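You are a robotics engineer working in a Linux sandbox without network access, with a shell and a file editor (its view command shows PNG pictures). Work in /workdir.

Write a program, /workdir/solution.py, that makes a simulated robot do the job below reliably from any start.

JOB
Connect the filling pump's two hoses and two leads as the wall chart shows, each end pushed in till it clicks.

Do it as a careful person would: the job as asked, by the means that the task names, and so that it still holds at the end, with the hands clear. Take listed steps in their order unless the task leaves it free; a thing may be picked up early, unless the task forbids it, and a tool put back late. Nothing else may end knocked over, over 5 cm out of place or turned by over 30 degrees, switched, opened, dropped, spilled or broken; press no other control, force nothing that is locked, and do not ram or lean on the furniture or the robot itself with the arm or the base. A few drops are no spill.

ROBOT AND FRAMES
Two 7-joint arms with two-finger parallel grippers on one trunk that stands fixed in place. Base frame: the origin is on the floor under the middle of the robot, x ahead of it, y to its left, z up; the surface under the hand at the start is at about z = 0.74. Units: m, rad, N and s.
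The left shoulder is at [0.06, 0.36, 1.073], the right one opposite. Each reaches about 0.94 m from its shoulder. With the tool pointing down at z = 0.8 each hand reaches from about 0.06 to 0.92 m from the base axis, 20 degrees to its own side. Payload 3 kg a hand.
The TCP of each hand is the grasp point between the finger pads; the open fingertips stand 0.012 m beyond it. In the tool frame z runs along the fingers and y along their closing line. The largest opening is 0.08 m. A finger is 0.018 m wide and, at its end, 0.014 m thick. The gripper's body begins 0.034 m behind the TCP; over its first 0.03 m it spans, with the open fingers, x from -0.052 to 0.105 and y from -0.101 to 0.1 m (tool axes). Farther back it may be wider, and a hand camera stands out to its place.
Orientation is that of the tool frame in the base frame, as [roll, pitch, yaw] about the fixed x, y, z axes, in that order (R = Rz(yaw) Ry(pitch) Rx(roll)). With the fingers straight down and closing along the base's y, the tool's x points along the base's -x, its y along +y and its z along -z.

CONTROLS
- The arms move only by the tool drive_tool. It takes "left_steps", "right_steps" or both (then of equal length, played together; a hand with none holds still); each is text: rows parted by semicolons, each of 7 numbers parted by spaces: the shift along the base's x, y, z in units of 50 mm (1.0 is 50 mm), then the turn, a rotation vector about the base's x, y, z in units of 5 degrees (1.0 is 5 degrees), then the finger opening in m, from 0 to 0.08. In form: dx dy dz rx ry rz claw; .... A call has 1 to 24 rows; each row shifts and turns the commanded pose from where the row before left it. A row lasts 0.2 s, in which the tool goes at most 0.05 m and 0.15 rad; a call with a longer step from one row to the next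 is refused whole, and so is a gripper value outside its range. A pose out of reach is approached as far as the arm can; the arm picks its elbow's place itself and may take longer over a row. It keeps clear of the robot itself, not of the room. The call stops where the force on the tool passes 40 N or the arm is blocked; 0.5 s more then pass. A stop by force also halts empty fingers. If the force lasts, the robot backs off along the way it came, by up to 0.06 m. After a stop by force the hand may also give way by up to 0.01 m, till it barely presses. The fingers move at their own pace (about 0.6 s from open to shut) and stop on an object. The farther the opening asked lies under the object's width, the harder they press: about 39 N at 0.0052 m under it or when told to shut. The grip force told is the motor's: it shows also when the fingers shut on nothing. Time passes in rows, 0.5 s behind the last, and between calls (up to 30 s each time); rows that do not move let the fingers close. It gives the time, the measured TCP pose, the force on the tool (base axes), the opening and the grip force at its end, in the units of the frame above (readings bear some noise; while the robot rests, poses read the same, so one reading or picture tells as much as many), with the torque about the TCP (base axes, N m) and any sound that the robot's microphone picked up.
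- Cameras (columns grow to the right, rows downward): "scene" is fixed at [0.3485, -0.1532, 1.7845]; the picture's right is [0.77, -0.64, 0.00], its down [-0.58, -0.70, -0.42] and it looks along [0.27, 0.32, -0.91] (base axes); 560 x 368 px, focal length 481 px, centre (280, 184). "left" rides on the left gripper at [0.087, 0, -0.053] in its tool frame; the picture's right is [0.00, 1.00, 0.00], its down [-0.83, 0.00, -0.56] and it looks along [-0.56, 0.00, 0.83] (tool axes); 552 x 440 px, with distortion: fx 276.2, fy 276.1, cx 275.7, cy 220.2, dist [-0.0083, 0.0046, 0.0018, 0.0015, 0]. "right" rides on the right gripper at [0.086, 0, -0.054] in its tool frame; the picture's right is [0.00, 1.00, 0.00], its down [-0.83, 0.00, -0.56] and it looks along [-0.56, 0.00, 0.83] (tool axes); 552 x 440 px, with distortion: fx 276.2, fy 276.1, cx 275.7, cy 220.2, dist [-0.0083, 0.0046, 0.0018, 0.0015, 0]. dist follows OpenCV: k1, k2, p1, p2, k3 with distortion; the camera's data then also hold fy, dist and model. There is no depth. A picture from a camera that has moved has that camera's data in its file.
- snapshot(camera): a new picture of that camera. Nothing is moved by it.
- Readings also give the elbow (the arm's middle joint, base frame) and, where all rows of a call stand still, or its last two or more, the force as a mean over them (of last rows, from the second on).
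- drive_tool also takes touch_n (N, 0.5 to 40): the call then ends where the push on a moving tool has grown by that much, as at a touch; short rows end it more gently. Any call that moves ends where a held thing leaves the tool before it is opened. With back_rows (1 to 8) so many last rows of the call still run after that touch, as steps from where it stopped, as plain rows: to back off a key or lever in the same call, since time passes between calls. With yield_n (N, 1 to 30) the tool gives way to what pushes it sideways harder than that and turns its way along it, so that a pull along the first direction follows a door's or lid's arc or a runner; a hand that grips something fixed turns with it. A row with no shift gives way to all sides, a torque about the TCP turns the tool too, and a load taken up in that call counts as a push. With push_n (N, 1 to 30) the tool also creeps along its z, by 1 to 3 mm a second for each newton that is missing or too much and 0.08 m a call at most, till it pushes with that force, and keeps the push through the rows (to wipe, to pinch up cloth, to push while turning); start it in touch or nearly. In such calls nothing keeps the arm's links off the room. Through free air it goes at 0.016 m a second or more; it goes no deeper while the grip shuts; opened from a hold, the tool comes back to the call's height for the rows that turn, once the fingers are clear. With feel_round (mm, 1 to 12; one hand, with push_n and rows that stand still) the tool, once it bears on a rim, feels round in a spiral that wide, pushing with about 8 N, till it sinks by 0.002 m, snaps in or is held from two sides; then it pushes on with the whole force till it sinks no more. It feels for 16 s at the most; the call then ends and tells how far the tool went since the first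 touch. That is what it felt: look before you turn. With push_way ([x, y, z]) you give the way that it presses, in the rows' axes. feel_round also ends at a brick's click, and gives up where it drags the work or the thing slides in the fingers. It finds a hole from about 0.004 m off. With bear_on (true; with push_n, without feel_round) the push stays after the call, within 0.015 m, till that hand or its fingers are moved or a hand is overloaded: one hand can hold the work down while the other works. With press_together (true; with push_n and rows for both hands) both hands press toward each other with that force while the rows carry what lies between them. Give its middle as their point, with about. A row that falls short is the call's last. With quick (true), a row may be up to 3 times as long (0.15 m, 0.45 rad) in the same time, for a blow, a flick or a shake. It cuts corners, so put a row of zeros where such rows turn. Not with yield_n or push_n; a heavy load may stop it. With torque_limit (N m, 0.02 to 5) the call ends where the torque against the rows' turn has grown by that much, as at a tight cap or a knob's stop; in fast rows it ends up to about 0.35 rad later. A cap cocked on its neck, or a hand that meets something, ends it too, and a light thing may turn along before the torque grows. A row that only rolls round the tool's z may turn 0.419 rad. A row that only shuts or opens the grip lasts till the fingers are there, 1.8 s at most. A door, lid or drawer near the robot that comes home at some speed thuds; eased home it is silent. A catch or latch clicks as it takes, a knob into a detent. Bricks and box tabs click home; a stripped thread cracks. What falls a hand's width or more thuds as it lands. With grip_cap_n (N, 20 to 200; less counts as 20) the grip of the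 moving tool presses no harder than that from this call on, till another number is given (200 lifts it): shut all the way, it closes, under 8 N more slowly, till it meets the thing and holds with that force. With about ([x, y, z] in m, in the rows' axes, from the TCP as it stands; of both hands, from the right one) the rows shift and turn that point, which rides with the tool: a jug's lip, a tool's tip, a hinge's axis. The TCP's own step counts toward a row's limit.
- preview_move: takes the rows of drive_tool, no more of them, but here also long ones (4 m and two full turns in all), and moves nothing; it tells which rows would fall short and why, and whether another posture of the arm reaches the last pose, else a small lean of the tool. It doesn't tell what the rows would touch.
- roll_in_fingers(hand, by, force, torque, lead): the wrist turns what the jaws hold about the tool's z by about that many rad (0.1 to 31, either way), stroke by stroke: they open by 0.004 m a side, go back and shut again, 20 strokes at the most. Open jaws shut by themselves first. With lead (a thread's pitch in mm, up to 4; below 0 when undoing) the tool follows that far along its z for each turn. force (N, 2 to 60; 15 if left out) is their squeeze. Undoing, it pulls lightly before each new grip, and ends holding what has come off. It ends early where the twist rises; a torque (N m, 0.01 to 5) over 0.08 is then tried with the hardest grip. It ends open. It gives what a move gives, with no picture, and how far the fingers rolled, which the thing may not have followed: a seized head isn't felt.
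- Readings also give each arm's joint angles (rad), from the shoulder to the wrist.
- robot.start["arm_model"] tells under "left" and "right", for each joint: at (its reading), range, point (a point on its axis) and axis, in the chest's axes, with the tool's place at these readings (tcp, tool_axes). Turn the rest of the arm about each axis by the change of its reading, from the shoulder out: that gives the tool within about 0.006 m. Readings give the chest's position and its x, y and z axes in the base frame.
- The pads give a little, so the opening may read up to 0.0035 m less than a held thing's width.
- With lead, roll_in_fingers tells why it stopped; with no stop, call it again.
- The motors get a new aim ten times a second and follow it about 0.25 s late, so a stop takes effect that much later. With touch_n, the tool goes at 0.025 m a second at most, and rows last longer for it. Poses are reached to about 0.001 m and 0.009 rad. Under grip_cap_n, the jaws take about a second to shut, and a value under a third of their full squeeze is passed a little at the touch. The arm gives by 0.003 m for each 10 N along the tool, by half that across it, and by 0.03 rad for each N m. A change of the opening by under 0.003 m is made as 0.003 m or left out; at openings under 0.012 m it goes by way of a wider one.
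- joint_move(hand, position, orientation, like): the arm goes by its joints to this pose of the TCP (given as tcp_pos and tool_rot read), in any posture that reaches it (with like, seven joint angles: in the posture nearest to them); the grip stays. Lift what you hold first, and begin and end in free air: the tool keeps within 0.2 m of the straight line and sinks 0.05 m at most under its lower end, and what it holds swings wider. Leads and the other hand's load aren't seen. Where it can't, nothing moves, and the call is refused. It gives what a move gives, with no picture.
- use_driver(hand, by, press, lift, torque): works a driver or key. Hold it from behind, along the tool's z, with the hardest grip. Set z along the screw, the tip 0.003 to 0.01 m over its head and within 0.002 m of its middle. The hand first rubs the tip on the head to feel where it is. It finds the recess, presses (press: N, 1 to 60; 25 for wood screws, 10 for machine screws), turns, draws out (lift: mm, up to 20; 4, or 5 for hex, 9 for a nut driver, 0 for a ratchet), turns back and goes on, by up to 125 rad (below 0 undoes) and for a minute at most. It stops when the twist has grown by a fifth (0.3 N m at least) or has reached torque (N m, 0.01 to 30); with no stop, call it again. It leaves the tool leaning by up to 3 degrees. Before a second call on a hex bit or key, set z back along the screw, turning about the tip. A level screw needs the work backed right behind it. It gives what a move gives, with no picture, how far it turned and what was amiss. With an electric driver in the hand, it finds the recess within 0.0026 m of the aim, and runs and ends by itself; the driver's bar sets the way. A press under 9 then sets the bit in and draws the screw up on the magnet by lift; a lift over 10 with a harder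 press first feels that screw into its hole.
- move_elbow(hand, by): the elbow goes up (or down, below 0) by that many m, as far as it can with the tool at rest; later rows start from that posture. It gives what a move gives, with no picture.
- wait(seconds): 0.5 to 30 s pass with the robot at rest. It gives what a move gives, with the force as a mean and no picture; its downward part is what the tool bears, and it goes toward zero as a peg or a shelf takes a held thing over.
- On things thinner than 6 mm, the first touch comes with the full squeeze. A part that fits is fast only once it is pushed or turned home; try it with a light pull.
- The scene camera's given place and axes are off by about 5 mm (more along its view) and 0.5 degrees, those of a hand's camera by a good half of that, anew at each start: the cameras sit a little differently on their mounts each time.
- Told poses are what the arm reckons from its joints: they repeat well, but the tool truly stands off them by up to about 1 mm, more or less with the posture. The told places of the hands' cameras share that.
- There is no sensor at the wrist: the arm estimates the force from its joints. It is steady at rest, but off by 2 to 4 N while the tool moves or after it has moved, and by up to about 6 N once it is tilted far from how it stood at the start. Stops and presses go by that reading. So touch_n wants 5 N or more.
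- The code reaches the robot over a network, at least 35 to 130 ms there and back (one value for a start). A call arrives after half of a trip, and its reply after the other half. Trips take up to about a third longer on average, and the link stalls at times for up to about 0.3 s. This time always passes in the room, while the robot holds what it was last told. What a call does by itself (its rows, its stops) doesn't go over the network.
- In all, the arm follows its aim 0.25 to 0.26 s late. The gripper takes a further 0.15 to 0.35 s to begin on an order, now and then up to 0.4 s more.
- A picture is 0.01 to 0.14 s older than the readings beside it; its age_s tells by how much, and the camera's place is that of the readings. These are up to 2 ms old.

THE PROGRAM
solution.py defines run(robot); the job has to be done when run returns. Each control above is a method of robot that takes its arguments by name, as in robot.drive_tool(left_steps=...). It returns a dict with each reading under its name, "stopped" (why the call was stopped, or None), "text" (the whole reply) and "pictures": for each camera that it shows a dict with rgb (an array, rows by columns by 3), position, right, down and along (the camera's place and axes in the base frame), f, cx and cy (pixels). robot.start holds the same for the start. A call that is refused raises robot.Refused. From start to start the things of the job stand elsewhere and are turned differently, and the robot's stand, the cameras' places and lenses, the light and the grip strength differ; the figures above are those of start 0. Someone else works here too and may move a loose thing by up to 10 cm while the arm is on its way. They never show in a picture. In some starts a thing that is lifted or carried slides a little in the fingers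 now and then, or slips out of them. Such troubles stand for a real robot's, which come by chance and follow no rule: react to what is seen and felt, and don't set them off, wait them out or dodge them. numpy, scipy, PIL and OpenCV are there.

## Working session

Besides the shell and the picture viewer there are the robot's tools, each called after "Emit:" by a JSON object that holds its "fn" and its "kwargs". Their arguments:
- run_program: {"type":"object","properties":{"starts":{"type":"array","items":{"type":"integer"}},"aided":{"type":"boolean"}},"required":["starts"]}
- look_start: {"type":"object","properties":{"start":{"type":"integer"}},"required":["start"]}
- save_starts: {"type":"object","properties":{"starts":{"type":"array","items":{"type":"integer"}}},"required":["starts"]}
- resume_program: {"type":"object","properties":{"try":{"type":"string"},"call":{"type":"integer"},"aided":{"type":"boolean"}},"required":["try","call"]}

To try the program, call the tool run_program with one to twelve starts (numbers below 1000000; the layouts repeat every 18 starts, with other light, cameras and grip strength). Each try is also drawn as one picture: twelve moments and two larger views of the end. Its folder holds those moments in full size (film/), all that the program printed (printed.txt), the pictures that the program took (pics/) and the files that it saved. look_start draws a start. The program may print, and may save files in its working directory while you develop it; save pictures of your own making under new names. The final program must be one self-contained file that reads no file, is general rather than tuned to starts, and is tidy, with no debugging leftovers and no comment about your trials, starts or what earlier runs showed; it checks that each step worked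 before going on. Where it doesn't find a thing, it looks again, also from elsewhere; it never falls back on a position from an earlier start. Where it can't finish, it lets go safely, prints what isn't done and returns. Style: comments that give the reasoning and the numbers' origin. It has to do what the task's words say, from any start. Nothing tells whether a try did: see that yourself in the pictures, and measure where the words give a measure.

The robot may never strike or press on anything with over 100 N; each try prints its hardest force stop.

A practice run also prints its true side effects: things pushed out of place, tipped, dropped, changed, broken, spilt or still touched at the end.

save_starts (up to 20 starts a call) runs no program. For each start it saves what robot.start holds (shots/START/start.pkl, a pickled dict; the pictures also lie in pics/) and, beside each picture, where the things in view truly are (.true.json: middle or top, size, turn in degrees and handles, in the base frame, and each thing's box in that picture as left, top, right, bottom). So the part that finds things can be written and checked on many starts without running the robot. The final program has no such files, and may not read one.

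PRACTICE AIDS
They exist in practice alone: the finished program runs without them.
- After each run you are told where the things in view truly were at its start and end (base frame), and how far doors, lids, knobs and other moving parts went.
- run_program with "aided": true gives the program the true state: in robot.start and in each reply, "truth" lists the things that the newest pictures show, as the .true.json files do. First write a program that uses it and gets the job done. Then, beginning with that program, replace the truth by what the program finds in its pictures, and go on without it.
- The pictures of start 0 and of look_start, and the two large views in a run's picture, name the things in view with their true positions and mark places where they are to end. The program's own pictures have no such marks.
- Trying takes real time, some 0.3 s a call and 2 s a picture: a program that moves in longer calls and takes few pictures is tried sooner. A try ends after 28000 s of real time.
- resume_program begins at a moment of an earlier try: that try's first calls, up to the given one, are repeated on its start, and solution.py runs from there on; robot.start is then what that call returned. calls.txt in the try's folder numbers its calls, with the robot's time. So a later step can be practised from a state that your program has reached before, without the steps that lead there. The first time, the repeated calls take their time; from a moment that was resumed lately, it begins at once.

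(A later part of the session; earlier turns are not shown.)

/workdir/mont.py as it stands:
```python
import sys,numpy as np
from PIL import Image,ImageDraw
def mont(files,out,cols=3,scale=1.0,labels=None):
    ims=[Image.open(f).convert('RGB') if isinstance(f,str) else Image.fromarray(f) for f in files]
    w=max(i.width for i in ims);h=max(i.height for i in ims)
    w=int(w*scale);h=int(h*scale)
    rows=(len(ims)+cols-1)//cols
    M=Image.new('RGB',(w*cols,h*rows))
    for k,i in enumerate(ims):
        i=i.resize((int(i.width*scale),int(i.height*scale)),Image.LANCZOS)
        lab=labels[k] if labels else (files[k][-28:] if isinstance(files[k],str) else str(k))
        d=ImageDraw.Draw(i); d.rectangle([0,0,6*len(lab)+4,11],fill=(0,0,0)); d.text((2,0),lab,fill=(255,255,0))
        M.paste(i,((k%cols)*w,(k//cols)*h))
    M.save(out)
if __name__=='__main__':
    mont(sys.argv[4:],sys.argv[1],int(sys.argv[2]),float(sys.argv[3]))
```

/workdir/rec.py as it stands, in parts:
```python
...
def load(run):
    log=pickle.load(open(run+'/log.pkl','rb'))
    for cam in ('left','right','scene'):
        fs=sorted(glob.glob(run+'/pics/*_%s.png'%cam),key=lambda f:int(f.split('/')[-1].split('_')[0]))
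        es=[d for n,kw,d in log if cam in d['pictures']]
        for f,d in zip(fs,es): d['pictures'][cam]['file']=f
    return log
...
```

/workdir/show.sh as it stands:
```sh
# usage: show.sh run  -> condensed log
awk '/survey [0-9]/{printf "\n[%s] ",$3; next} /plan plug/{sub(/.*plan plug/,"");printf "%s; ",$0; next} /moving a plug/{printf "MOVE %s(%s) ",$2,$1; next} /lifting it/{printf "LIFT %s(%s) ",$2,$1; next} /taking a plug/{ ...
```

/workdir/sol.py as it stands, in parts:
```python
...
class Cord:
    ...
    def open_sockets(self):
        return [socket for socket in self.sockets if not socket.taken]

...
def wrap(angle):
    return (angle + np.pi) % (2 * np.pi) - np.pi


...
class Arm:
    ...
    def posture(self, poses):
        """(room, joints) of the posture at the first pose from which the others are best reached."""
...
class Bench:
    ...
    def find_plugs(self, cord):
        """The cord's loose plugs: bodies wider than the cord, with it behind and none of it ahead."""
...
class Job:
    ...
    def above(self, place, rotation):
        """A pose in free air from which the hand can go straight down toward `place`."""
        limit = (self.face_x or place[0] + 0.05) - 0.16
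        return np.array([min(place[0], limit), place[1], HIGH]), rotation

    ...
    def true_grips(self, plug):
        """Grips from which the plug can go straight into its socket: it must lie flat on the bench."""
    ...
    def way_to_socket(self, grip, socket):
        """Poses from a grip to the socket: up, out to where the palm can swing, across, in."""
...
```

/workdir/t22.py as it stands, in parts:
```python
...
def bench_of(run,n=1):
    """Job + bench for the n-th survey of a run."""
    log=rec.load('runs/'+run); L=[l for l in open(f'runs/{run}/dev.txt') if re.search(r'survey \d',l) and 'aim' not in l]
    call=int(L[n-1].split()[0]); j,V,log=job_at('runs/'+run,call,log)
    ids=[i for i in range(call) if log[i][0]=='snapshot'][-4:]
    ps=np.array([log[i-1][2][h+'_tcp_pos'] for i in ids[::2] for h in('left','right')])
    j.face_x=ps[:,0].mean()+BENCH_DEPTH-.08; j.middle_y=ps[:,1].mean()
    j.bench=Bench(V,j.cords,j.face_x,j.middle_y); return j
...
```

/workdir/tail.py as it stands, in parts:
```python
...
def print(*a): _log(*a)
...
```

```bash
cd /workdir; for s in 54 55 56 58 60 61; do echo "== $s"; sh show.sh 015_start$s | sed 's/aim([a-z0-9]*) p9:[-0-9.]* //g' | head -22 | cut -c1-520; done
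```

```text
== 54
push 0.7201 False; push 0.7220 True; push 0.7146 False; push 0.7031 True; push 0.7218 True; push 0.7223 True; push 0.7218 True; push 0.7220 True; 
[1] 88 X bla:uyel Oyel | yel:ubla Obla | blu:Ored | red:ublu LIFT black(88) [618.6 56. ] yaw -73 fit 0.80 raised 0.0 to [582. 104.5]; gy -73 tilt 8 open 28 b0.031 h 14.2 gap 3.1; 103 HOOK [('yellow plug', 0.302), ('yellow plug', 0.143)] 105 HOOK [('yellow plug', 0.297), ('yellow plug', 0.143)] 107 HOOK [('yellow plug', 0.223), ('yellow plug', 0.065)] 
[2] 123 X bla:Ored | yel:Ored ured | blu:Ored | red:ublu ubla uyel Oyel TAKE black DC(123) gy 71 tilt 30 open 27 b0.0 h 15.9 gap 12.1; p24:-26.6CLICK 
[3] 166 X yel:Ored ured ubla Ored | blu:Ored | red:ublu ubla uyel Oyel ubla uyel MOVE black(166) [587.2 72.8] yaw -95 fit 0.73 raised 4.5 to [522. 253.5]; 
[4] 195 X yel:Ored ured | blu:Ored | red:ublu uyel Oyel TAKE black POWER(195) gy -76 tilt 30 open 27 b0.0 h 15.9 gap 12.1; p24:-25.9CLICK 
[5] 240 X yel:Ored ubla Ored ubla | blu:Ored | red:ublu uyel uyel ubla ubla LIFT yellow(240) [587.5 202.5] yaw -78 fit 0.56 raised 7.5 to [ 462. -241.5]; 
[6] 262 X yel:Ored ubla | blu:Ored | red:ublu uyel ubla LIFT yellow(262) [590.5 205.5] yaw 101 fit 0.56 raised 0.0 to [462. 65.5]; gy 101 tilt 8 open 20 b0.063 h 14.0 gap 2.8; 
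[7] 297 X blu:Ored | red:ublu TAKE yellow SIGNAL(297) gy -84 tilt 30 open 27 b0.0 h 16.1 gap 12.1; p24:-24.8CLICK 
[8] 331 X blu:Ored uyel | red:uyel ublu ubla TAKE yellow SWITCH(331) gy 79 tilt 30 open 27 b0.0 h 15.9 gap 12.1; p24:-27.1CLICK 
[9] 364 X blu:Ored | red:ublu ubla TAKE blue OUTLET(364) gy 102 tilt 30 open 31 b0.0 h 16.1 gap 15.8; p24:-32.2 rock:-31.5 rock:-26.8CLICK 
[10] 417 X red:ublu MOVE blue(417) [574. -20.9] yaw -71 fit 0.82 raised 0.0 to [501.5 125.8]; gy -79 tilt 8 open 22 b0.079 h 14.2 gap 7.7; 
[11] 447 X red:ubla ublu MOVE blue(447) [514.7 49.1] yaw -78 fit 0.74 raised 0.0 to [554.2 162.1]; gy -78 tilt 8 open 22 b0.047 h 14.0 gap 5.3; 
[12] 477 X red:ublu ubla ublu MOVE blue(477) [583.7 124.7] yaw -44 fit 0.80 raised 0.0 to [512. 88.5]; gy -19 tilt 8 open 36 b0.0 h 14.2 gap 15.8; 
[13] 507 X red:ublu TAKE blue IN(507) gy -66 tilt 30 open 31 b0.0 h 16.0 gap 15.8; p24:-25.5CLICK 
[14] 542 X red:ublu ublu ubla LIFT red(542) [597.9 -72.8] yaw -74 fit 0.90 raised 0.0 to [ 472. -241.5]; gy -74 tilt 8 open 24 b0.0 h 14.0 gap 15.8; 
[15] 580 X TAKE red INLET(580) gy -90 tilt 30 open 31 b0.0 h 15.9 gap 15.8; p24:-24.3CLICK 
[16] 615 X TAKE red OUT(615) gy 94 tilt 30 open 31 b0.0 h 15.8 gap 15.5; p24:-26.0CLICK 
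[17] 
== 55
push 0.7218 False; push 0.7215 True; push 0.7217 True; push 0.7217 True; push 0.7219 True; push 0.7213 True; 
[1] 64 X bla:Oyel uyel | yel:Obla ubla LIFT yellow(64) [ 607. -127.1] yaw -102 fit 0.89 raised 0.0 to [ 511.7 -217.2]; gy -102 tilt 8 open 26 b0.0 h 14.2 gap 12.1; 
[2] 100 X TAKE yellow SIGNAL(100) gy -88 tilt 30 open 27 b0.0 h None gap 27.5; 
[3] 124 X TAKE yellow SIGNAL(124) gy -100 tilt 30 open 35 b0.0 h None gap 35.4; 
[4] 148 X MOVE yellow(148) [ 512.2 -217.2] yaw -92 fit 0.87 raised 0.0 to [ 531.7 -212.2]; gy -92 tilt 8 open 26 b0.0 h 13.9 gap 12.1; 
[5] 178 X TAKE yellow SIGNAL(178) gy -70 tilt 30 open 27 b0.0 h 15.9 gap 12.2; p24:-31.9 rock:-31.4 rock:-30.9 247 !! move right short [-9.1 1.4 38.9] at [ 606.3 -220.6 846.9] stopped True push 0.6520 False; 250 !! move right short [-9.8 1.1 17.8] at [ 665.6 -298.9 825.8] stopped True push 0.7120 False; 266 !! move right short [-3.8 4.3 39.9] at [ 622.1 -211.7 847.9] stopped True push 0.6625 False; 269 !! move right short [ 1.4 -1.7 11.3] at [ 675.3 -301.7 819.3] stopped False 270 !! move right short [ -1.4 1.7 -11
[6] 307 X MOVE black(307) [628. 314.9] yaw 84 fit 0.81 raised 0.0 to [535.6 278.7]; 308 !! move right short [186.7 276.6 -85.8] at [ 546.7 -243.4 974.2] stopped False gy 55 tilt 8 open 25 b0.047 h 13.8 gap 2.7; 332 !! move left short [ 35.7 44. -13.3] at [ 517.4 256.8 1016.7] stopped False 332 !! move right short [ 62.6 -35.3 -55.4] at [ 544.3 -242.5 974.6] stopped False 335 !! move left short [ 29.7 -130. -11.2] at [ 511.4 282.8 1018.8] stopped False 335 !! move right short [ 59.6 -225.9 -55.4] at [ 541.3 -233.1 9
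[7] 337 X MOVE yellow(337) [ 633.7 -102. ] yaw 112 fit 0.62 raised 0.0 to [ 561.7 -182.2]; 
[8] 353 X bla:Ored | red:uyel ubla TAKE black DC(353) gy 56 tilt 30 open 27 b0.0 h 16.2 gap 12.1; p24:-25.4CLICK 
[9] 395 X red:uyel MOVE black(395) [581.9 16.5] yaw -87 fit 0.80 raised 0.0 to [596.7 52.8]; gy -87 tilt 8 open 20 b0.0 h 13.9 gap 12.1; 
[10] 425 X red:uyel ubla ubla TAKE black POWER(425) gy -76 tilt 30 open 27 b0.0 h 15.9 gap 12.2; p24:-24.4CLICK 
[11] 458 X red:uyel ubla ubla LIFT yellow(458) [501.7 163. ] yaw 72 fit 0.83 raised 0.0 to [501.7 122.8]; gy 72 tilt 8 open 26 b0.0 h 14.0 gap 12.1; 
[12] 494 X red:uyel ubla LIFT yellow(494) [496.3 124.2] yaw 87 fit 0.81 raised 0.0 to [581.7 122.8]; gy 87 tilt 8 open 26 b0.0 h 13.9 gap 12.2; 515 !! move right short [ 1.9 -0.4 14.8] at [583.6 122.4 807.9] stopped False 
[13] 531 X red:ubla MOVE yellow(531) [541.4 102.5] yaw 62 fit 0.83 raised 0.0 to [539.4 114.5]; 538 !! move left short [ 4.8 -3. 23.8] at [539.2 15.6 816.9] stopped True 
[14] 547 X red:ubla MOVE yellow(547) [541.6 102.3] yaw 63 fit 0.79 raised 0.0 to [538. 147.7]; 554 !! move left short [ 1.9 -0.1 24.8] at [539.6 18.5 817.9] stopped True 
[15] 563 X red:ubla MOVE yellow(563) [543.8 102.2] yaw 62 fit 0.81 raised 0.0 to [495.6 -47.1]; 570 !! move right short [ 0.9 0.7 24.2] at [538.7 35.1 817.3] stopped True 
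[16] 579 X red:ubla ubla MOVE yellow(579) [543.7 101.4] yaw 67 fit 0.79 raised 0.0 to [497. -15.4]; 586 !! move right short [ 1.9 1.4 23.8] at [543.1 34.5 816.9] stopped True 
[17] 595 X red:ubla ubla MOVE yellow(595) [543.6 101.2] yaw 68 fit 0.80 raised 0.0 to [506.9 -90.2]; 602 !! move right short [ 1.5 1.4 22.9] at [544.1 34.1 816. ] stopped True gy 104 tilt 8 open 20 b0.071 h None gap 20.1; 
[18] 618 X red:ubla ubla MOVE yellow(618) [543. 101.5] yaw 69 fit 0.82 raised 0.0 to [508.3 -85.3]; 625 !! move right short [ 0.5 0. 19.3] at [541.3 41. 812.4] stopped True gy 105 tilt 8 open 14 b0.063 h None gap 14.5; 
[19] 641 X red:ubla MOVE yellow(641) [543.3 104.9] yaw 66 fit 0.74 raised 0.0 to [533.4 -77.7]; 648 !! move right short [ 0.8 0.7 24.9] at [545.1 22.3 818. ] stopped True 
[20] 657 X red:ubla ubla MOVE yellow(657) [543.1 104.5] yaw 66 fit 0.77 raised 0.0 to [492.8 21.4]; 664 !! move right short [-0.2 0.1 24.6] at [544.2 21.6 817.7] stopped True 
[21] 673 X red:ubla ubla MOVE yellow(673) [543.2 104.8] yaw 66 fit 0.75 raised 0.0 to [508. 101.9]; 680 !! move left short [ 5.9 -2. 22.6] at [550.6 19.6 815.7] stopped True 
== 56
push 0.7219 True; push 0.7211 True; push 0.7207 True; push 0.7219 True; push 0.7217 True; 
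[1] 61 X bla:ured Oblu Oyel Ored Ored Oyel | yel:ublu ubla ubla Ored | blu:ured ubla Oyel | red:ubla ubla uyel Oblu Obla LIFT yellow(61) [521.4 154.2] yaw 119 fit 0.79 raised 0.0 to [461.7 171.5]; gy 119 tilt 8 open 28 b0.031 h 14.0 gap 2.4; 
[2] 96 X bla:ured Oblu | blu:ured ubla | red:Oblu Obla TAKE yellow SIGNAL(96) gy -75 tilt 30 open 27 b0.0 h 15.8 gap 12.3; p24:-23.7CLICK 
[3] 131 X bla:ured Oblu Oblu | blu:ured ubla ubla uyel | red:uyel Oblu Obla MOVE yellow(131) [476.1 160.6] yaw 128 fit 0.74 raised 0.0 to [509.8 82.3]; gy 132 tilt 8 open 20 b0.031 h 14.0 gap 2.4; 
[4] 161 X bla:ured Oblu Oblu Oblu | blu:ured ubla ubla ubla uyel | red:uyel Oblu Obla MOVE yellow(161) [513.3 114.6] yaw 77 fit 0.75 raised 0.0 to [501.7 62.5]; gy 77 tilt 8 open 26 b0.0 h 14.2 gap 12.3; 
[5] 191 X bla:ured Oblu Oblu | blu:ured ubla ubla | red:uyel Oblu Obla MOVE yellow(191) [501.1 62.9] yaw 72 fit 0.87 raised 0.0 to [ 596.7 -142.5]; gy 72 tilt 8 open 26 b0.0 h 14.3 gap 12.3; 
[6] 221 X bla:ured Oblu | blu:ured ubla | red:Oblu Obla MOVE yellow(221) [ 587.8 -139.4] yaw 43 fit 0.83 raised 0.0 to [ 576.5 -205.9]; gy 51 tilt 8 open 38 b0.031 h 13.8 gap 2.8; 
[7] 251 X bla:ured Oblu | blu:ured ubla | red:Oblu Obla MOVE yellow(251) [ 595.9 -180.7] yaw 48 fit 0.92 raised 0.0 to [ 576.9 -256.2]; gy 60 tilt 8 open 20 b0.031 h 14.1 gap 2.8; 
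[8] 281 X bla:ured Oblu | blu:ured ubla | red:Oblu Obla MOVE yellow(281) [ 587.3 -228.5] yaw 71 fit 0.89 raised 0.0 to [ 561.7 -167.5]; gy 71 tilt 8 open 26 b0.0 h 13.9 gap 12.3; 
[9] 311 X bla:ured Oblu | blu:ured ubla | red:Oblu Obla MOVE yellow(311) [ 559.7 -169.9] yaw 64 fit 0.88 raised 0.0 to [ 566.7 -222.5]; gy 64 tilt 8 open 26 b0.0 h 13.9 gap 12.3; 
[10] 341 X bla:ured Oblu | blu:ured ubla | red:Oblu Obla MOVE yellow(341) [ 566.4 -223.7] yaw 76 fit 0.88 raised 0.0 to [ 596.7 -237.5]; gy 76 tilt 8 open 26 b0.0 h 14.1 gap 11.9; 
[11] 371 X bla:ured Oblu | blu:ured ubla | red:Oblu Obla MOVE yellow(371) [ 595.8 -235.2] yaw 78 fit 0.86 raised 0.0 to [ 546.7 -247.5]; gy 78 tilt 8 open 26 b0.0 h 14.2 gap 12.3; 
[12] 401 X bla:ured Oblu | blu:ured ubla | red:Oblu Obla MOVE yellow(401) [ 545.3 -248.6] yaw 100 fit 0.81 raised 0.0 to [ 596.7 -197.5]; gy 100 tilt 8 open 26 b0.0 h 14.0 gap 11.9; 
[13] 431 X bla:ured Oblu Oblu | blu:ured ubla ubla | red:Oblu Obla MOVE yellow(431) [ 597. -197.1] yaw 73 fit 0.89 raised 0.0 to [ 546.7 -197.5]; gy 73 tilt 8 open 26 b0.0 h 14.0 gap 11.9; 
[14] 461 X bla:ured Oblu | blu:ured ubla | red:Oblu Obla TAKE yellow SWITCH(461) gy 75 tilt 30 open 27 b0.0 h 15.9 gap 11.9; p24:-26.1CLICK 
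[15] 494 X bla:ured Oblu Oblu Oblu Oblu | blu:ured ubla ubla ubla uyel uyel ubla | red:Oblu Obla LIFT black(494) [568.5 26.4] yaw -91 fit 0.68 raised 7.5 to [461.7 42.5]; 
[16] 516 X bla:ured Oblu Oblu Oblu | blu:ured ubla ubla uyel ubla uyel | red:Oblu Obla LIFT black(516) [568.4 20.5] yaw -82 fit 0.70 raised 7.5 to [461.7 42.5]; 
[17] 551 X bla:Oblu Oblu Oblu | blu:ubla ured ubla uyel ubla uyel | red:Oblu TAKE black DC(551) gy 86 tilt 30 open 21 b0.0 h 15.7 gap 12.3; p24:-27.0CLICK 
[18] 596 X blu:ured ubla ubla uyel ubla uyel | red:ubla Oblu TAKE black POWER(596) gy -106 tilt 30 open 27 b0.0 h 15.9 gap 11.9; p24:-31.5CLICK 
[19] 642 X blu:ured ubla uyel ubla uyel | red:Oblu MOVE red(642) [ 502.7 -231.6] yaw -101 fit 0.88 raised 0.0 to [ 546.7 -212.5]; gy -101 tilt 8 open 30 b0.0 h 14.2 gap 15.7; 
[20] 672 X blu:ubla ured ubla uyel ubla uyel | red:Oblu TAKE red INLET(672) gy -77 tilt 30 open 31 b0.0 h 15.8 gap 15.7; p24:-25.0CLICK 
[21] 705 X MOVE red(705) [552. 246.2] yaw 85 fit 0.79 raised 0.0 to [510.6 46.9]; gy 81 tilt 8 open 40 b0.047 h 14.0 gap 5.6; 
== 58
push 0.7220 False; push 0.7125 False; push 0.6956 True; push 0.7219 True; push 0.7219 True; push 0.7219 True; push 0.7218 True; push 0.7216 True; 
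[1] 88 X bla:ublu | yel:Ored | blu:Obla | red:uyel MOVE yellow(88) [ 610.5 -111.2] yaw -83 fit 0.81 raised 7.5 to [556.9 -14.4]; 
[2] 117 X yel:Ored Ored | red:uyel uyel ubla TAKE yellow SIGNAL(117) gy -91 tilt 30 open 21 b0.0 h 16.0 gap 12.1; p24:-25.6CLICK 
[3] 168 X bla:ublu Ored | blu:Obla | red:uyel ubla MOVE yellow(168) [532. 184.7] yaw 109 fit 0.80 raised 0.0 to [534.9 -40.2]; gy 109 tilt 8 open 14 b0.079 h 13.9 gap 2.7; 
[4] 198 X bla:ublu Ored | blu:Obla | red:uyel ubla MOVE yellow(198) [566.3 34.8] yaw 53 fit 0.84 raised 0.0 to [544.4 -64.5]; gy 57 tilt 8 open 20 b0.031 h 14.0 gap 2.3; 
[5] 228 X bla:ublu Ored | blu:Obla | red:uyel ubla MOVE yellow(228) [546.2 -32.4] yaw 71 fit 0.77 raised 0.0 to [546.9 -89.4]; gy 71 tilt 8 open 26 b0.0 h 14.2 gap 12.1; 
[6] 258 X bla:ublu Ored | blu:Obla | red:uyel ubla MOVE yellow(258) [546.4 -89.1] yaw 73 fit 0.69 raised 0.0 to [ 536.9 -144.4]; gy 73 tilt 8 open 26 b0.0 h 14.2 gap 12.1; 
[7] 288 X bla:ublu Ored | blu:Obla | red:uyel ubla MOVE yellow(288) [ 518.3 -135. ] yaw 100 fit 0.86 raised 0.0 to [ 531.9 -179.4]; gy 100 tilt 8 open 26 b0.0 h 14.0 gap 12.9; 
[8] 318 X bla:ublu Ored | blu:Obla | red:uyel ubla MOVE yellow(318) [ 519.3 -172.3] yaw 106 fit 0.82 raised 0.0 to [ 521.9 -219.4]; gy 106 tilt 8 open 26 b0.0 h 14.2 gap 12.1; 
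[9] 348 X bla:ublu Ored | blu:Obla | red:ubla MOVE yellow(348) [ 520.1 -215.6] yaw 110 fit 0.85 raised 0.0 to [551.9 0.6]; gy 110 tilt 8 open 26 b0.0 h 13.9 gap 12.1; 
[10] 378 X bla:ublu Ored | blu:Obla | red:ubla MOVE yellow(378) [553.3 1.9] yaw 41 fit 0.81 raised 0.0 to [543.9 50.6]; gy 16 tilt 8 open 39 b0.031 h 13.9 gap 2.3; 
[11] 408 X bla:ublu Ored | blu:Obla | red:uyel ubla MOVE yellow(408) [558.5 74.4] yaw 45 fit 0.77 raised 0.0 to [544.4 -24.5]; gy 49 tilt 8 open 20 b0.031 h 14.2 gap 2.3; 
[12] 438 X bla:ublu Ored | blu:Obla | red:ubla MOVE yellow(438) [555.3 0.5] yaw 41 fit 0.86 raised 0.0 to [ 537.7 -100.7]; gy 16 tilt 8 open 38 b0.047 h 14.2 gap 2.7; 
[13] 468 X bla:ublu Ored | blu:Obla | red:uyel ubla MOVE yellow(468) [567.5 -71. ] yaw 33 fit 0.82 raised 0.0 to [ 485.4 -181.7]; gy -143 tilt 8 open 20 b0.031 h 14.2 gap 2.7; 
[14] 498 X bla:ublu Ored Ored | blu:Obla | red:uyel ubla ubla MOVE yellow(498) [ 492.6 -154.6] yaw 74 fit 0.89 raised 0.0 to [ 501.9 -194.4]; gy 74 tilt 8 open 26 b0.0 h 13.8 gap 12.1; 
[15] 528 X bla:ublu Ored | blu:Obla | red:uyel ubla MOVE yellow(528) [ 500. -191.4] yaw 92 fit 0.86 raised 0.0 to [ 491.9 -234.4]; gy 92 tilt 8 open 26 b0.0 h 14.4 gap 12.1; 
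[16] 558 X bla:ublu Ored | blu:Obla | red:uyel ubla MOVE yellow(558) [ 495.5 -229.1] yaw 98 fit 0.83 raised 0.0 to [ 521.9 -249.4]; gy 98 tilt 8 open 26 b0.0 h 14.4 gap 12.1; 
[17] 588 X bla:ublu Ored | blu:Obla | red:ubla MOVE yellow(588) [ 525.4 -248. ] yaw 100 fit 0.84 raised 0.0 to [ 526.9 -114.4]; gy 100 tilt 8 open 26 b0.0 h 14.1 gap 12.1; 
[18] 618 X bla:ublu Ored | blu:Obla | red:uyel ubla MOVE yellow(618) [ 526.6 -114.6] yaw 22 fit 0.87 raised 0.0 to [ 557.3 -162.7]; gy -94 tilt 8 open 20 b0.047 h 14.2 gap 2.7; 
[19] 648 X bla:ublu Ored | blu:Obla | red:uyel ubla MOVE yellow(648) [ 535.9 -115.3] yaw 46 fit 0.87 raised 0.0 to [521.1 -84.8]; gy 58 tilt 8 open 20 b0.031 h 14.4 gap 2.3; 
[20] 678 X bla:ublu Ored | blu:Obla | red:uyel ubla MOVE yellow(678) [526.3 -58.7] yaw 58 fit 0.70 raised 0.0 to [ 530. -174.6]; gy 62 tilt 8 open 20 b0.031 h 14.2 gap 2.3; 
[21] 708 X bla:ublu Ored | blu:Obla | red:uyel ubla MOVE yellow(708) [ 536.8 -143.5] yaw 77 fit 0.88 raised 0.0 to [516.9 -84.4]; gy 77 tilt 8 open 26 b0.0 h 14.4 gap 12.1; 
== 60
push 0.7523 False; push 0.7596 False; push 0.7718 True; push 0.7537 True; push 0.7719 True; push 0.7719 True; push 0.7718 True; push 0.7717 True; 
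[1] 90 X bla:ured ublu | yel:ured | blu:Obla | red:Oyel Obla LIFT black(90) [637.1 449.3] yaw 75 fit 0.80 raised 0.0 to [631.8 551.9]; gy 75 tilt 8 open 26 b0.0 h 13.9 gap 12.0; 
[2] 127 X yel:ured | red:Oyel TAKE black DC(127) gy 88 tilt 30 open 27 b0.0 h 15.8 gap 12.0; p24:-25.3CLICK 
[3] 160 X yel:ured | red:Oyel MOVE black(160) [637.7 152.7] yaw -67 fit 0.76 raised 7.5 to [636.8 271.9]; 
[4] 189 X yel:ured | red:Oyel TAKE black POWER(189) gy -42 tilt 30 open 27 b0.0 h 15.9 gap 12.0; p24:-25.0CLICK 
[5] 223 X yel:ured | red:Oyel LIFT yellow(223) [676. -98.9] yaw -91 fit 0.90 raised 0.0 to [ 511.8 -133.1]; gy -46 tilt 8 open 53 b0.0 h 14.0 gap 12.0; 
[6] 259 X blu:ured | red:Oblu LIFT yellow(259) [ 505.9 -134. ] yaw -35 fit 0.90 raised 0.0 to [ 551.8 -148.1]; gy -35 tilt 8 open 26 b0.0 h 14.4 gap 12.0; 
[7] 295 X blu:ured ubla | red:Oblu TAKE yellow SIGNAL(295) gy -62 tilt 30 open 27 b0.0 h 15.6 gap 12.6; p24:-23.8CLICK 
[8] 328 X blu:ured uyel MOVE yellow(328) [545.7 260.1] yaw 80 fit 0.85 raised 0.0 to [639. 190.8]; gy -84 tilt 8 open 14 b0.047 h 14.3 gap 2.7; 
[9] 358 X blu:ured uyel ubla uyel TAKE yellow SWITCH(358) gy 40 tilt 30 open 27 b0.0 h 16.0 gap 12.0; p24:-25.2CLICK 
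[10] 393 X blu:ured uyel uyel | red:Oblu MOVE red(393) [469.2 25.1] yaw -103 fit 0.85 raised 0.0 to [581.8 -58.1]; gy -103 tilt 8 open 30 b0.0 h 14.4 gap 15.9; 
[11] 423 X blu:ured ubla uyel ubla uyel | red:Oblu TAKE red INLET(423) gy -76 tilt 30 open 31 b0.0 h 15.8 gap 15.6; p24:-23.7CLICK 
[12] 456 X MOVE red(456) [561.3 329.1] yaw 88 fit 0.81 raised 7.5 to [646.8 236.9]; 
[13] 485 X blu:ubla ured uyel uyel TAKE red OUT(485) gy 59 tilt 30 open 31 b0.0 h 16.1 gap 15.9; p24:-25.1CLICK 
[14] 520 X blu:ured uyel uyel LIFT blue(520) [504.8 496.3] yaw 107 fit 0.92 raised 0.0 to [531.8 461.9]; gy 107 tilt 8 open 30 b0.0 h 13.8 gap 15.9; 
[15] 557 X TAKE blue OUTLET(557) gy 91 tilt 30 open 31 b0.0 h 16.0 gap 15.6; p24:-26.1CLICK 
[16] 591 X TAKE blue IN(591) gy -90 tilt 30 open 31 b0.0 h 16.0 gap 15.6; p24:-31.5 rock:-30.4 rock:-29.6 
[17] 667 X TAKE blue IN(667) gy -46 tilt 30 open 31 b0.0 h 16.2 gap 15.9; p24:-25.6CLICK 
[18] 
== 61
push 0.7473 False; push 0.7722 True; push 0.7715 True; push 0.7304 True; push 0.7605 True; push 0.7713 True; push 0.7719 True; push 0.7720 True; 
[1] 92 X bla:ublu Ored | yel:Oblu | blu:Obla uyel | red:ubla MOVE yellow(92) [ 646.9 -145.3] yaw -84 fit 0.91 raised 0.0 to [ 560.8 -144.4]; gy -84 tilt 8 open 14 b0.047 h 14.4 gap 2.5; 
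[2] 122 X bla:ublu Ored | yel:Ored Oblu | blu:Obla uyel | red:uyel ubla TAKE yellow SIGNAL(122) gy -73 tilt 30 open 27 b0.0 h 15.9 gap 11.9; p24:-25.4CLICK 
[3] 157 X bla:ublu Ored | red:uyel uyel ubla TAKE yellow SWITCH(157) gy 54 tilt 30 open 27 b0.0 h 15.9 gap 12.8; p24:-24.7CLICK 
[4] 191 X bla:ublu Ored | blu:Obla uyel | red:uyel ubla LIFT black(191) [660.8 420.4] yaw 82 fit 0.82 raised 0.0 to [521.9 456.4]; gy 82 tilt 8 open 26 b0.0 h 14.2 gap 12.1; 
[5] 227 X blu:uyel | red:uyel TAKE black DC(227) gy 89 tilt 30 open 27 b0.0 h 15.9 gap 12.1; p24:-26.7CLICK 
[6] 272 X blu:ubla uyel | red:uyel ubla TAKE black POWER(272) gy -113 tilt 30 open 27 b0.0 h 15.9 gap 11.9; p24:-26.9CLICK 
[7] 319 X blu:uyel | red:uyel LIFT blue(319) [592.2 451.9] yaw 88 fit 0.89 raised 0.0 to [531.9 441.4]; gy 88 tilt 8 open 30 b0.0 h 14.0 gap 15.7; 
[8] 357 X red:uyel TAKE blue OUTLET(357) gy 89 tilt 30 open 31 b0.0 h 15.8 gap 15.7; p24:-25.8CLICK 
[9] 401 X red:uyel TAKE blue IN(401) gy -98 tilt 30 open 31 b0.0 h 15.9 gap 15.7; p24:-26.1CLICK 
[10] 436 X red:uyel ublu LIFT red(436) [590.7 305.7] yaw 89 fit 0.84 raised 7.5 to [511.9 351.4]; 
[11] 472 X TAKE red INLET(472) gy -89 tilt 30 open 31 b0.0 h 16.0 gap 15.7; p24:-26.5CLICK 
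[12] 507 X MOVE red(507) [500.8 197.2] yaw 97 fit 0.76 raised 0.0 to [581.9 121.4]; gy 97 tilt 8 open 30 b0.0 h 14.1 gap 15.7; 
[13] 537 X MOVE red(537) [580. 123.5] yaw 61 fit 0.78 raised 0.0 to [601.9 96.4]; gy 61 tilt 8 open 30 b0.0 h 14.2 gap 15.7; 
[14] 567 X TAKE red OUT(567) gy 53 tilt 30 open 31 b0.0 h 16.0 gap 15.7; p24:-25.0CLICK 
[15] 
```

```bash
cd /workdir; cat ld.py; cat t22.py | head -40; cat calls.py; python3 mont.py v/d.png 4 0.42 runs/015_start58/bench0*.jpg runs/015_start58/bench1*.jpg
```

```text
from sol import *
import rec
np.set_printoptions(precision=3,suppress=True,linewidth=190)
class R: pass
def job_at(run,call,log=None):
    """Job with the survey that ended at `call`."""
    log=log or rec.load(run); r=R(); r.start=log[0][2]; j=Job(r); S=[]
    for h in j.hands:
        ps=[d for n,k,d in log[1:] if h.name in d['pictures']][:4]
        h.lens_offset=lens_offset([View(rec.pic(d,h.name),np.zeros(3)) for d in ps])
    off={h.name:h.lens_offset for h in j.hands}
    ids=[i for i in range(call) if log[i][0]=='snapshot'][-4:]
    V=[View(rec.pic(log[i][2]),off[log[i][1]['camera']]) for i in ids]
    return j,V,log
from ld import *
import sys,re,time
from PIL import Image
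def bench_of(run,n=1):
    """Job + bench for the n-th survey of a run."""
    log=rec.load('runs/'+run); L=[l for l in open(f'runs/{run}/dev.txt') if re.search(r'survey \d',l) and 'aim' not in l]
    call=int(L[n-1].split()[0]); j,V,log=job_at('runs/'+run,call,log)
    ids=[i for i in range(call) if log[i][0]=='snapshot'][-4:]
    ps=np.array([log[i-1][2][h+'_tcp_pos'] for i in ids[::2] for h in('left','right')])
    j.face_x=ps[:,0].mean()+BENCH_DEPTH-.08; j.middle_y=ps[:,1].mean()
    j.bench=Bench(V,j.cords,j.face_x,j.middle_y); return j
def nine(s):
    log=rec.load(f'runs/009_start{s}'); r=R(); r.start=log[0][2]; j=Job(r); V=[];S=[]
    for h in('left','right'):
        ps=[rec.pic(d,h) for n,k,d in log[1:] if h in d['pictures']]
        off=lens_offset([View(p,np.zeros(3)) for p in ps[:4]]); V+=[View(p,off) for p in ps[4:]]; S+=[View(p,off) for p in ps[:4]]
    j.face_views=S; j.find_sockets(); j.face_x=.771 if s in(21,24,25) else .721; j.middle_y=np.mean([d.middle[1] for d in j.devices])
    j.bench=Bench(V,j.cords,j.face_x,j.middle_y)
    for m in j.bench.maps.values(): m[-45:]=0
    return j
if __name__=='__main__':
  ims=[]
  for name,j in [(s,nine(s)) for s in range(18,27)]+[(r,bench_of(r)) for r in('013_start54','014_start54','014_start55','014_start56','014_start58','013_start58','012_start41')]:
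    b=j.bench; ends={}
    for c in j.cords:
        ps=sorted(b.find_plugs(c),key=lambda p:p.centre[1])
        if len(ps)==2: ends[c]=[p.centre for p in ps]
    t0=time.time(); cr=b.crossings(ends)
    print(name,'%.1fs'%(time.time()-t0),' | '.join(c.colour+': '+' '.join('%s%s%d'%('u' if u else 'O',o.colour[:3],d*1e3) for d,o,u in v) for c,v in cr.items()))
    ims.append(np.clip(b.rgb[20:290,80:820]*.8,0,1)*255)
  ims=[np.uint8(i) for i in ims[:9]]+[np.zeros_like(np.uint8(ims[0]))]
  Image.fromarray(np.vstack([np.hstack(ims[i:i+2]) for i in range(0,10,2)])).save('v/d.png')
import sys,rec,numpy as np
log=rec.load('runs/'+sys.argv[1]); a,b=int(sys.argv[2]),int(sys.argv[3])
for i in range(a,min(b,len(log))):
    n,k,d=log[i]
    if n=='snapshot': continue
    h='left' if 'left_steps' in k or k.get('hand')=='left' else 'right'
    if 'refused' in d: print(i,n,'REFUSED',d['refused'][:200]); continue
    print(i,n[:5],h[0],np.round(np.array(d[h+'_tcp_pos'])*1e3),np.round(np.degrees(d[h+'_tool_rot'])),'F',np.round(d[h+'_ft_force']),'gap %.1f'%(d[h+'_finger_gap']*1e3),k.get('touch_n',''),(d['stopped'] or '')[:110],*[l[:60] for l in d['text'].splitlines() if l.startswith('heard')])
```

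View /workdir/v/d.png

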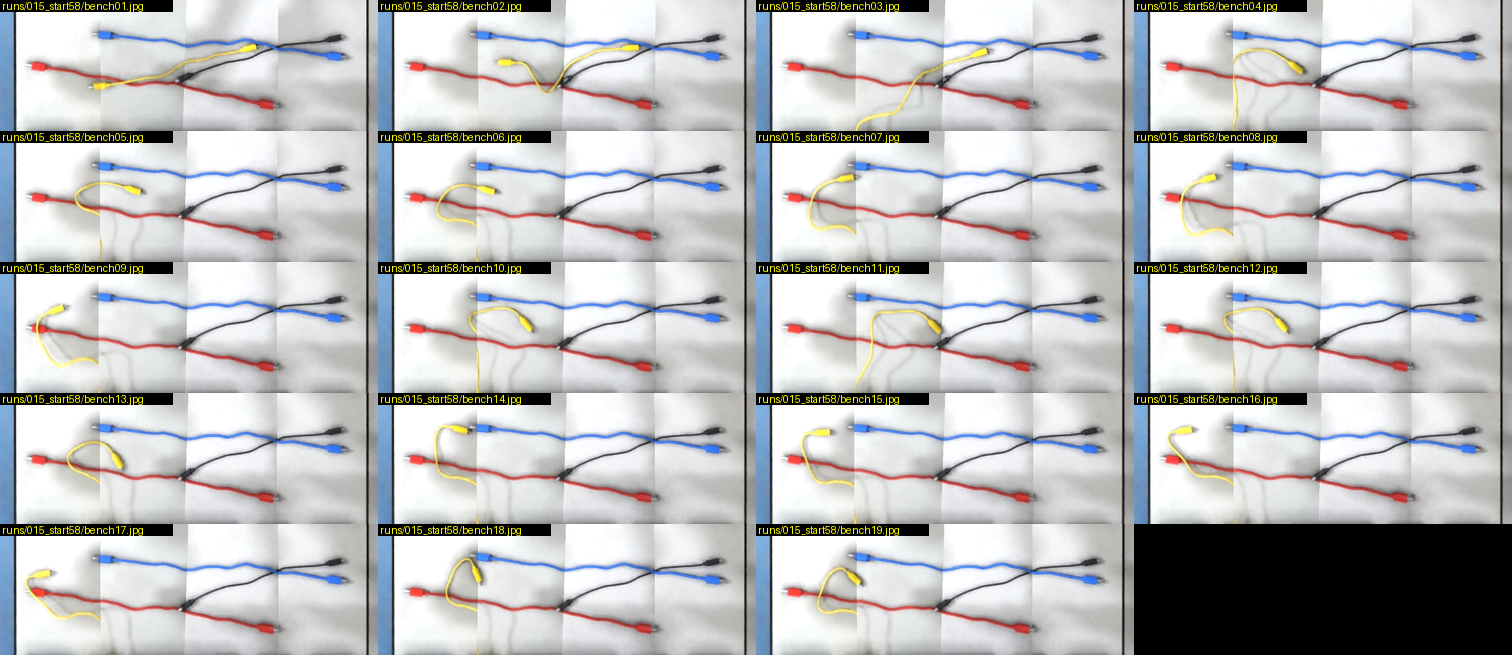

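```bash
cd /workdir; cat > t23.py <<'E'
from t22 import *
run=sys.argv[1]; colour=sys.argv[2]
for n in map(int,sys.argv[3:]):
    j=bench_of(run,n); log=rec.load('runs/'+run)
    ys=[.33,.195,.087,.029,-.029,-.087,-.196,-.326]
    for s,y in zip(j.sockets,ys): s.place=np.array([j.face_x,j.middle_y+y,.79])
    c=[c for c in j.cords if c.colour==colour][0]; c.sockets[0].taken=True
    for p in j.bench.find_plugs(c):
        gs=list(j.true_grips(p))
        print(n,p.centre,round(np.degrees(p.yaw)),'grips',len(gs),'wrap',np.degrees(wrap(p.yaw)).round())
        for g in gs:
            on=j.way_to_socket(g,c.open_sockets[0])
            poses=[j.above(g.place, g.rotation), (g.place + 0.13 * Z, g.rotation), (g.place, g.rotation)] + on
            print('   ',[round(h.arm.posture(poses)[0],2) for h in j.hands])
E
python3 t23.py 015_start58 yellow 4 5 6 7 10 12 13
```

```text
4 [0.566 0.035 0.746] 53 grips 0 wrap 53.0
5 [ 0.546 -0.032  0.746] 71 grips 0 wrap 71.0
6 [ 0.546 -0.089  0.746] 73 grips 0 wrap 73.0
7 [ 0.518 -0.135  0.746] 100 grips 0 wrap 100.0
10 [0.553 0.002 0.746] 41 grips 0 wrap 41.0
12 [0.555 0.001 0.746] 41 grips 0 wrap 41.0
13 [ 0.567 -0.071  0.746] 33 grips 0 wrap 33.0
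```

```bash
cd /workdir; sed -n '/survey 2/,/survey 6/p' runs/015_start55/dev.txt | cut -c1-200; python3 calls.py 015_start55 100 125
```

```text
 100 survey 2
 100 X 
 100 yellow lead: taking a plug to start box SIGNAL
 112    grip r [ 510.6 -206.2  754.9] yaw -88 tilt 30 open 27 behind 0.0 height None z 760.3 gap 27.5
 124 survey 3
 124 X 
 124 yellow lead: taking a plug to start box SIGNAL
 136    grip r [ 508.9 -206.3  754.9] yaw -100 tilt 30 open 35 behind 0.0 height None z 760.2 gap 35.4
 148 survey 4
 148 X 
 148 yellow lead: moving a plug to a free spot
 148    plan plug [ 512.2 -217.2] yaw -92 fit 0.87 raised 0.0 to [ 531.7 -212.2]
 160    grip r [ 512.2 -217.2  753.1] yaw -92 tilt 8 open 26 behind 0.0 height 13.9 z 754.4 gap 12.1
 178 survey 5
 178 X 
 178 yellow lead: taking a plug to start box SIGNAL
 191    grip r [ 528.2 -202.9  754.9] yaw -70 tilt 30 open 27 behind 0.0 height 15.9 z 756.2 gap 12.2
 192    grasp r yaw -70 fit 0.77 front [27.   0.  -9.9] gap 12.2 err along/side/z [ 1.9  0.1 -2. ] tilt 82 z 8 -> 82 z 8
 201    aim hole-survey [-1. -0. -0.] true-believed [-2.7 -0.4  1.8] true z-790 1 tilt 81
 202       push 9 to face -37.8 stopped True click False gap 12.2
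 207    aim hole-survey [-1. -0. -0.] true-believed [-2.5 -0.7  1.3] true z-790 1 tilt 82
 208       push 9 to face -37.8 stopped True click False gap 12.2
 211    aim hole-survey [-1. -0. -0.] true-believed [-2.6 -0.7  1.3] true z-790 1 tilt 81
 212       push 9 to face -36.8 stopped True click False gap 12.2
 215    aim hole-survey [-1. -0. -0.] true-believed [-2.9 -1.1  1.4] true z-790 4 tilt 81
 216       push 9 to face -35.5 stopped False click False gap 12.2
 217       push 24 to face -31.9 stopped True click False gap 12.2
 218       rock 24 to face -31.4 click False gap 12.2 False
 219       rock 30 to face -30.9 click False gap 12.2 False
 247       !! move right short [-9.1  1.4 38.9] at [ 606.3 -220.6  846.9] stopped True
 248 push start box 0.6520 -> 0.6520 False
 250       !! move right short [-9.8  1.1 17.8] at [ 665.6 -298.9  825.8] stopped True
 251 push nozzle 0.7120 -> 0.7120 False
 266       !! move right short [-3.8  4.3 39.9] at [ 622.1 -211.7  847.9] stopped True
 267 push start box 0.6625 -> 0.6625 False
 269       !! move right short [ 1.4 -1.7 11.3] at [ 675.3 -301.7  819.3] stopped False
 270       !! move right short [ -1.4   1.7 -11.9] at [ 560.3 -298.3  998.1] stopped False
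 270 push nozzle 0.7105 -> 0.7105 False
 285       !! move right short [-11.7   1.2  38.8] at [ 614.2 -211.8  846.8] stopped True
 286 push start box 0.6625 -> 0.6625 False
 289 push nozzle 0.7105 -> 0.7105 False
 290       !! move left short [-88.8 -17.3  40. ] at [ 491.2  542.7 1000. ] stopped False
 290       !! move right short [  -9.  -187.6   17.4] at [571.  -67.6 977.4] stopped False
 293       !! move left short [-66.3  77.5  29.8] at [513.7 517.5 989.8] stopped False
 293       !! move right short [ -9.6 -59.4  14.1] at [570.4 -59.4 974.1] stopped False
 296       !! move left short [-13.2  39.    6.5] at [566.8 359.  966.5] stopped False
 296       !! move right short [-5.  23.3  3.2] at [575.  -96.7 963.2] stopped False
 302       !! move left short [ 66.1  -8.9 -47.4] at [547.8 203.9 982.6] stopped False
 302       !! move right short [ 81.6 -28.4 -59.8] at [ 563.3 -235.6  970.2] stopped False
 305       !! move left short [  54.9 -174.3  -39.7] at [536.6 238.5 990.3] stopped False
 305       !! move right short [  77.3 -218.8  -59.5] at [ 559.  -226.   970.5] stopped False
 307 survey 6
 657 survey 20
 657 X red:ubla ubla
 657 yellow lead: moving a plug to a free spot
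 657    plan plug [543.1 104.5] yaw 66 fit 0.77 raised 0.0 to [492.8  21.4]
 664       !! move right short [-0.2  0.1 24.6] at [544.2  21.6 817.7] stopped True
 673 survey 21
 673 X red:ubla ubla
 673 yellow lead: moving a plug to a free spot
 673    plan plug [543.2 104.8] yaw 66 fit 0.75 raised 0.0 to [508.  101.9]
 680       !! move left short [ 5.9 -2.  22.6] at [550.6  19.6 815.7] stopped True
 689 survey 22
 689 X red:ubla
 689 yellow lead: moving a plug to a free spot
 689    plan plug [543.2 104.9] yaw 67 fit 0.75 raised 0.0 to [ 537.8 -108.6]
 696       !! move right short [ 0.5  0.9 24.3] at [546.1  22.7 817.4] stopped True
 705 survey 23
 705 X red:ubla ubla
 705 yellow lead: moving a plug to a free spot
 705    plan plug [543.3 104.9] yaw 66 fit 0.75 raised 0.0 to [532.6 -32. ]
 712       !! move right short [ 2.8  3.7 35.3] at [543.3  48.9 828.4] stopped True
 721 survey 24
 721 X red:ubla
 721 yellow lead: moving a plug to a free spot
 721    plan plug [543.2 104.8] yaw 66 fit 0.75 raised 0.0 to [510.7  39.8]
 728       !! move right short [ 2.2  0.9 22. ] at [551.2  23.1 815.1] stopped True
 737 survey 25
 737 X red:ubla
 737 yellow lead: moving a plug to a free spot
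 737    plan plug [543.4 104.8] yaw 63 fit 0.80 raised 0.0 to [ 494.2 -120.4]
 744       !! move right short [-0.4  0.6 19. ] at [541.8  45.8 812.1] stopped True
 753 survey 26
 753 X red:ubla ubla
 753 yellow lead: moving a plug to a free spot
 753    plan plug [543.4 104.6] yaw 63 fit 0.83 raised 0.0 to [499.3  41.3]
 769 survey 27
 769 X red:ubla ubla
 769 yellow lead: moving a plug to a free spot
 769    plan plug [544.2 104.3] yaw 68 fit 0.81 raised 0.0 to [ 549.7 -154.4]
 776       !! move right short [ 1.6 -0.5 20.7] at [548.   43.9 813.8] stopped True
 785 survey 28
 785 X red:ubla ubla
 785 yellow lead: moving a plug to a free spot
 785    plan plug [544.1 104.3] yaw 68 fit 0.81 raised 0.0 to [554.2  95.3]
 792       !! move left short [ 0.7  0.1 20.3] at [547.5  44.4 813.4] stopped True
 801 survey 29
 801 X red:ubla ubla
 801 yellow lead: moving a plug to a free spot
 801    plan plug [544.2 104.2] yaw 68 fit 0.79 raised 0.0 to [459.2 205.3]
 808       !! move left short [ 4.2 -4.  14. ] at [551.1  40.1 807.1] stopped False
 810       !! move left short [ -4.3   3.2 -13.9] at [546.8  43.3 996.1] stopped False
 817 survey 30
 817 X red:ubla
 817 yellow lead: moving a plug to a free spot
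 817    plan plug [544.2 104.3] yaw 68 fit 0.80 raised 0.0 to [ 519.2 -169.7]
 833 survey 31
 833 X red:ubla
 833 yellow lead: moving a plug to a free spot
 833    plan plug [544.  104.4] yaw 68 fit 0.82 raised 0.0 to [ 553.7 -185. ]
 840       !! move right short [ 1.   0.3 20.5] at [548.3  44.5 813.6] stopped True
 849 survey 32
 849 X red:ubla
 849 yellow lead: moving a plug to a free spot
 849    plan plug [544.  104.6] yaw 68 fit 0.79 raised 0.0 to [ 523.9 -200.2]
 856       !! move right short [ 0.6 -0.9 20.9] at [548.   43.9 814. ] stopped True
 865 survey 33
 865 X red:ubla
 865 yellow lead: moving a plug to a free spot
 865    plan plug [544.1 104.4] yaw 68 fit 0.81 raised 0.0 to [ 493.9 -200.2]
 872       !! move right short [ 0.4  0.2 20.9] at [547.8  44.7 814. ] stopped True
 881 survey 34
 881 X red:ubla ubla
 881 yellow lead: moving a plug to a free spot
 881    plan plug [544.  104.3] yaw 68 fit 0.81 raised 0.0 to [518.4 114.5]
 888       !! move left short [ 4.2 -3.5 13.4] at [551.9  40.9 806.5] stopped False
 890       !! move left short [ -3.8   3.8 -14.1] at [548.1  44.7 995.9] stopped False
 897 survey 35
 897 X red:ubla ubla
 897 yellow lead: moving a plug to a free spot
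 897    plan plug [544.1 104.2] yaw 68 fit 0.80 raised 0.0 to [538.4  -5.5]
 904       !! move right short [ 0.8  0.3 20.9] at [548.6  44.5 814. ] stopped True
 913 survey 36
 913 X red:ubla ubla
 913 yellow lead: moving a plug to a free spot
 913    plan plug [543.8 104.4] yaw 68 fit 0.81 raised 0.0 to [534.   38.3]
 920       !! move right short [ 0.2  0.3 20.7] at [547.   45.1 813.8] stopped True
 929 survey 37
 929 X red:ubla ubla
 929 yellow lead: moving a plug to a free spot
 929    plan plug [544.1 104.6] yaw 68 fit 0.79 raised 0.0 to [539.  137.7]
 936       !! move left short [ 4.9 -3.5 13.8] at [552.3  41.6 806.9] stopped False
 938       !! move left short [ -4.7   3.6 -13.9] at [547.6  45.2 996.1] stopped False
 945 survey 38
 945 X red:ubla ubla
 945 yellow lead: moving a plug to a free spot
 945    plan plug [544.1 104.5] yaw 68 fit 0.79 raised 0.0 to [553.4 129.5]
 952       !! move left short [ 0.8 -0.2 20.8] at [548.6  44.3 813.9] stopped True
 961 survey 39
 961 X red:ubla ubla
 961 yellow lead: moving a plug to a free spot
 961    plan plug [544.3 104.3] yaw 68 fit 0.80 raised 0.0 to [543.2  34.1]
 968       !! move right short [ 0.4  0.2 21.2] at [549.   44.8 814.3] stopped True
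 977 survey 40
 977 X red:ubla ubla
 977 yellow lead: moving a plug to a free spot
 977    plan plug [544.1 104. ] yaw 68 fit 0.80 raised 0.0 to [508.6   4.4]
 984       !! move right short [ 0.1  0.1 20.9] at [548.2  44.4 814. ] stopped True
 993 survey 41
 993 X red:ubla ubla
 993 yellow lead: moving a plug to a free spot
 993    plan plug [544.1 104.2] yaw 68 fit 0.81 raised 0.0 to [528.2 -35.9]
1000       !! move right short [ 0.1 -0.5 20.9] at [548.7  43.9 814. ] stopped True
1009 survey 42
1009 X red:ubla ubla
1009 yellow lead: moving a plug to a free spot
1009    plan plug [544.  104.4] yaw 68 fit 0.84 raised 0.0 to [498.2  64.1]
1016       !! move left short [ 0.8 -0.4 21.4] at [549.1  44.2 814.5] stopped True
1025 survey 43
1025 X red:ubla
1025 yellow lead: moving a plug to a free spot
1025    plan plug [544.3 104.9] yaw 67 fit 0.81 raised 0.0 to [538.2 -65.9]
1032       !! move right short [ 0.4  0.1 21.2] at [548.9  45.2 814.3] stopped True
1041 survey 44
1041 X red:ubla ubla
1041 yellow lead: moving a plug to a free spot
1041    plan plug [544.1 104.2] yaw 68 fit 0.80 raised 0.0 to [513.2  34.1]
1048       !! move right short [ 0.1  0.6 20.6] at [548.6  45.  813.7] stopped True
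1057 survey 45
1057 X red:ubla ubla
1057 yellow lead: moving a plug to a free spot
1057    plan plug [544.  104.3] yaw 67 fit 0.80 raised 0.0 to [497.9 -26.4]
1064       !! move right short [ 0.9 -0.3 21.1] at [549.6  44.4 814.2] stopped True
1068 Not done: the blue hose is not in can OUTLET.
1068 Not done: the blue hose is not in pump IN.
1068 Not done: the red hose is not in pump OUT.
1068 Not done: the yellow lead is not in pump SWITCH.
1068 Not done: the yellow lead is not in start box SIGNAL.
1068 Not done: the red hose is not in nozzle INLET.
100 drive l [ 360.  520. 1060.] [-180.    0.  180.] F [0. 0. 2.] gap 79.7  
101 joint r [ 513. -205. 1010.] [180.  30.  88.] F [0. 2. 1.] gap 80.1  
102 drive r [ 513. -205.  885.] [180.  30.  88.] F [-0.  3.  0.] gap 27.5  
104 drive r [ 513. -205.  835.] [180.  30.  88.] F [-1.  2.  1.] gap 27.5  
106 drive r [ 513. -205.  794.] [-180.   30.   88.] F [0. 1. 2.] gap 27.5  Traceback (most recent call last):
  File "/workdir/calls.py", line 8, in <module>
    print(i,n[:5],h[0],np.round(np.array(d[h+'_tcp_pos'])*1e3),np.round(np.degrees(d[h+'_tool_rot'])),'F',np.round(d[h+'_ft_force']),'gap %.1f'%(d[h+'_finger_gap']*1e3),k.get('touch_n',''),(d['stopped'] or '')[:110],*[l[:60] for l in d['text'].splitlines() if l.startswith('heard')])
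                                         ~^^^^^^^^^^^^^^
KeyError: 'right_tcp_pos'
```

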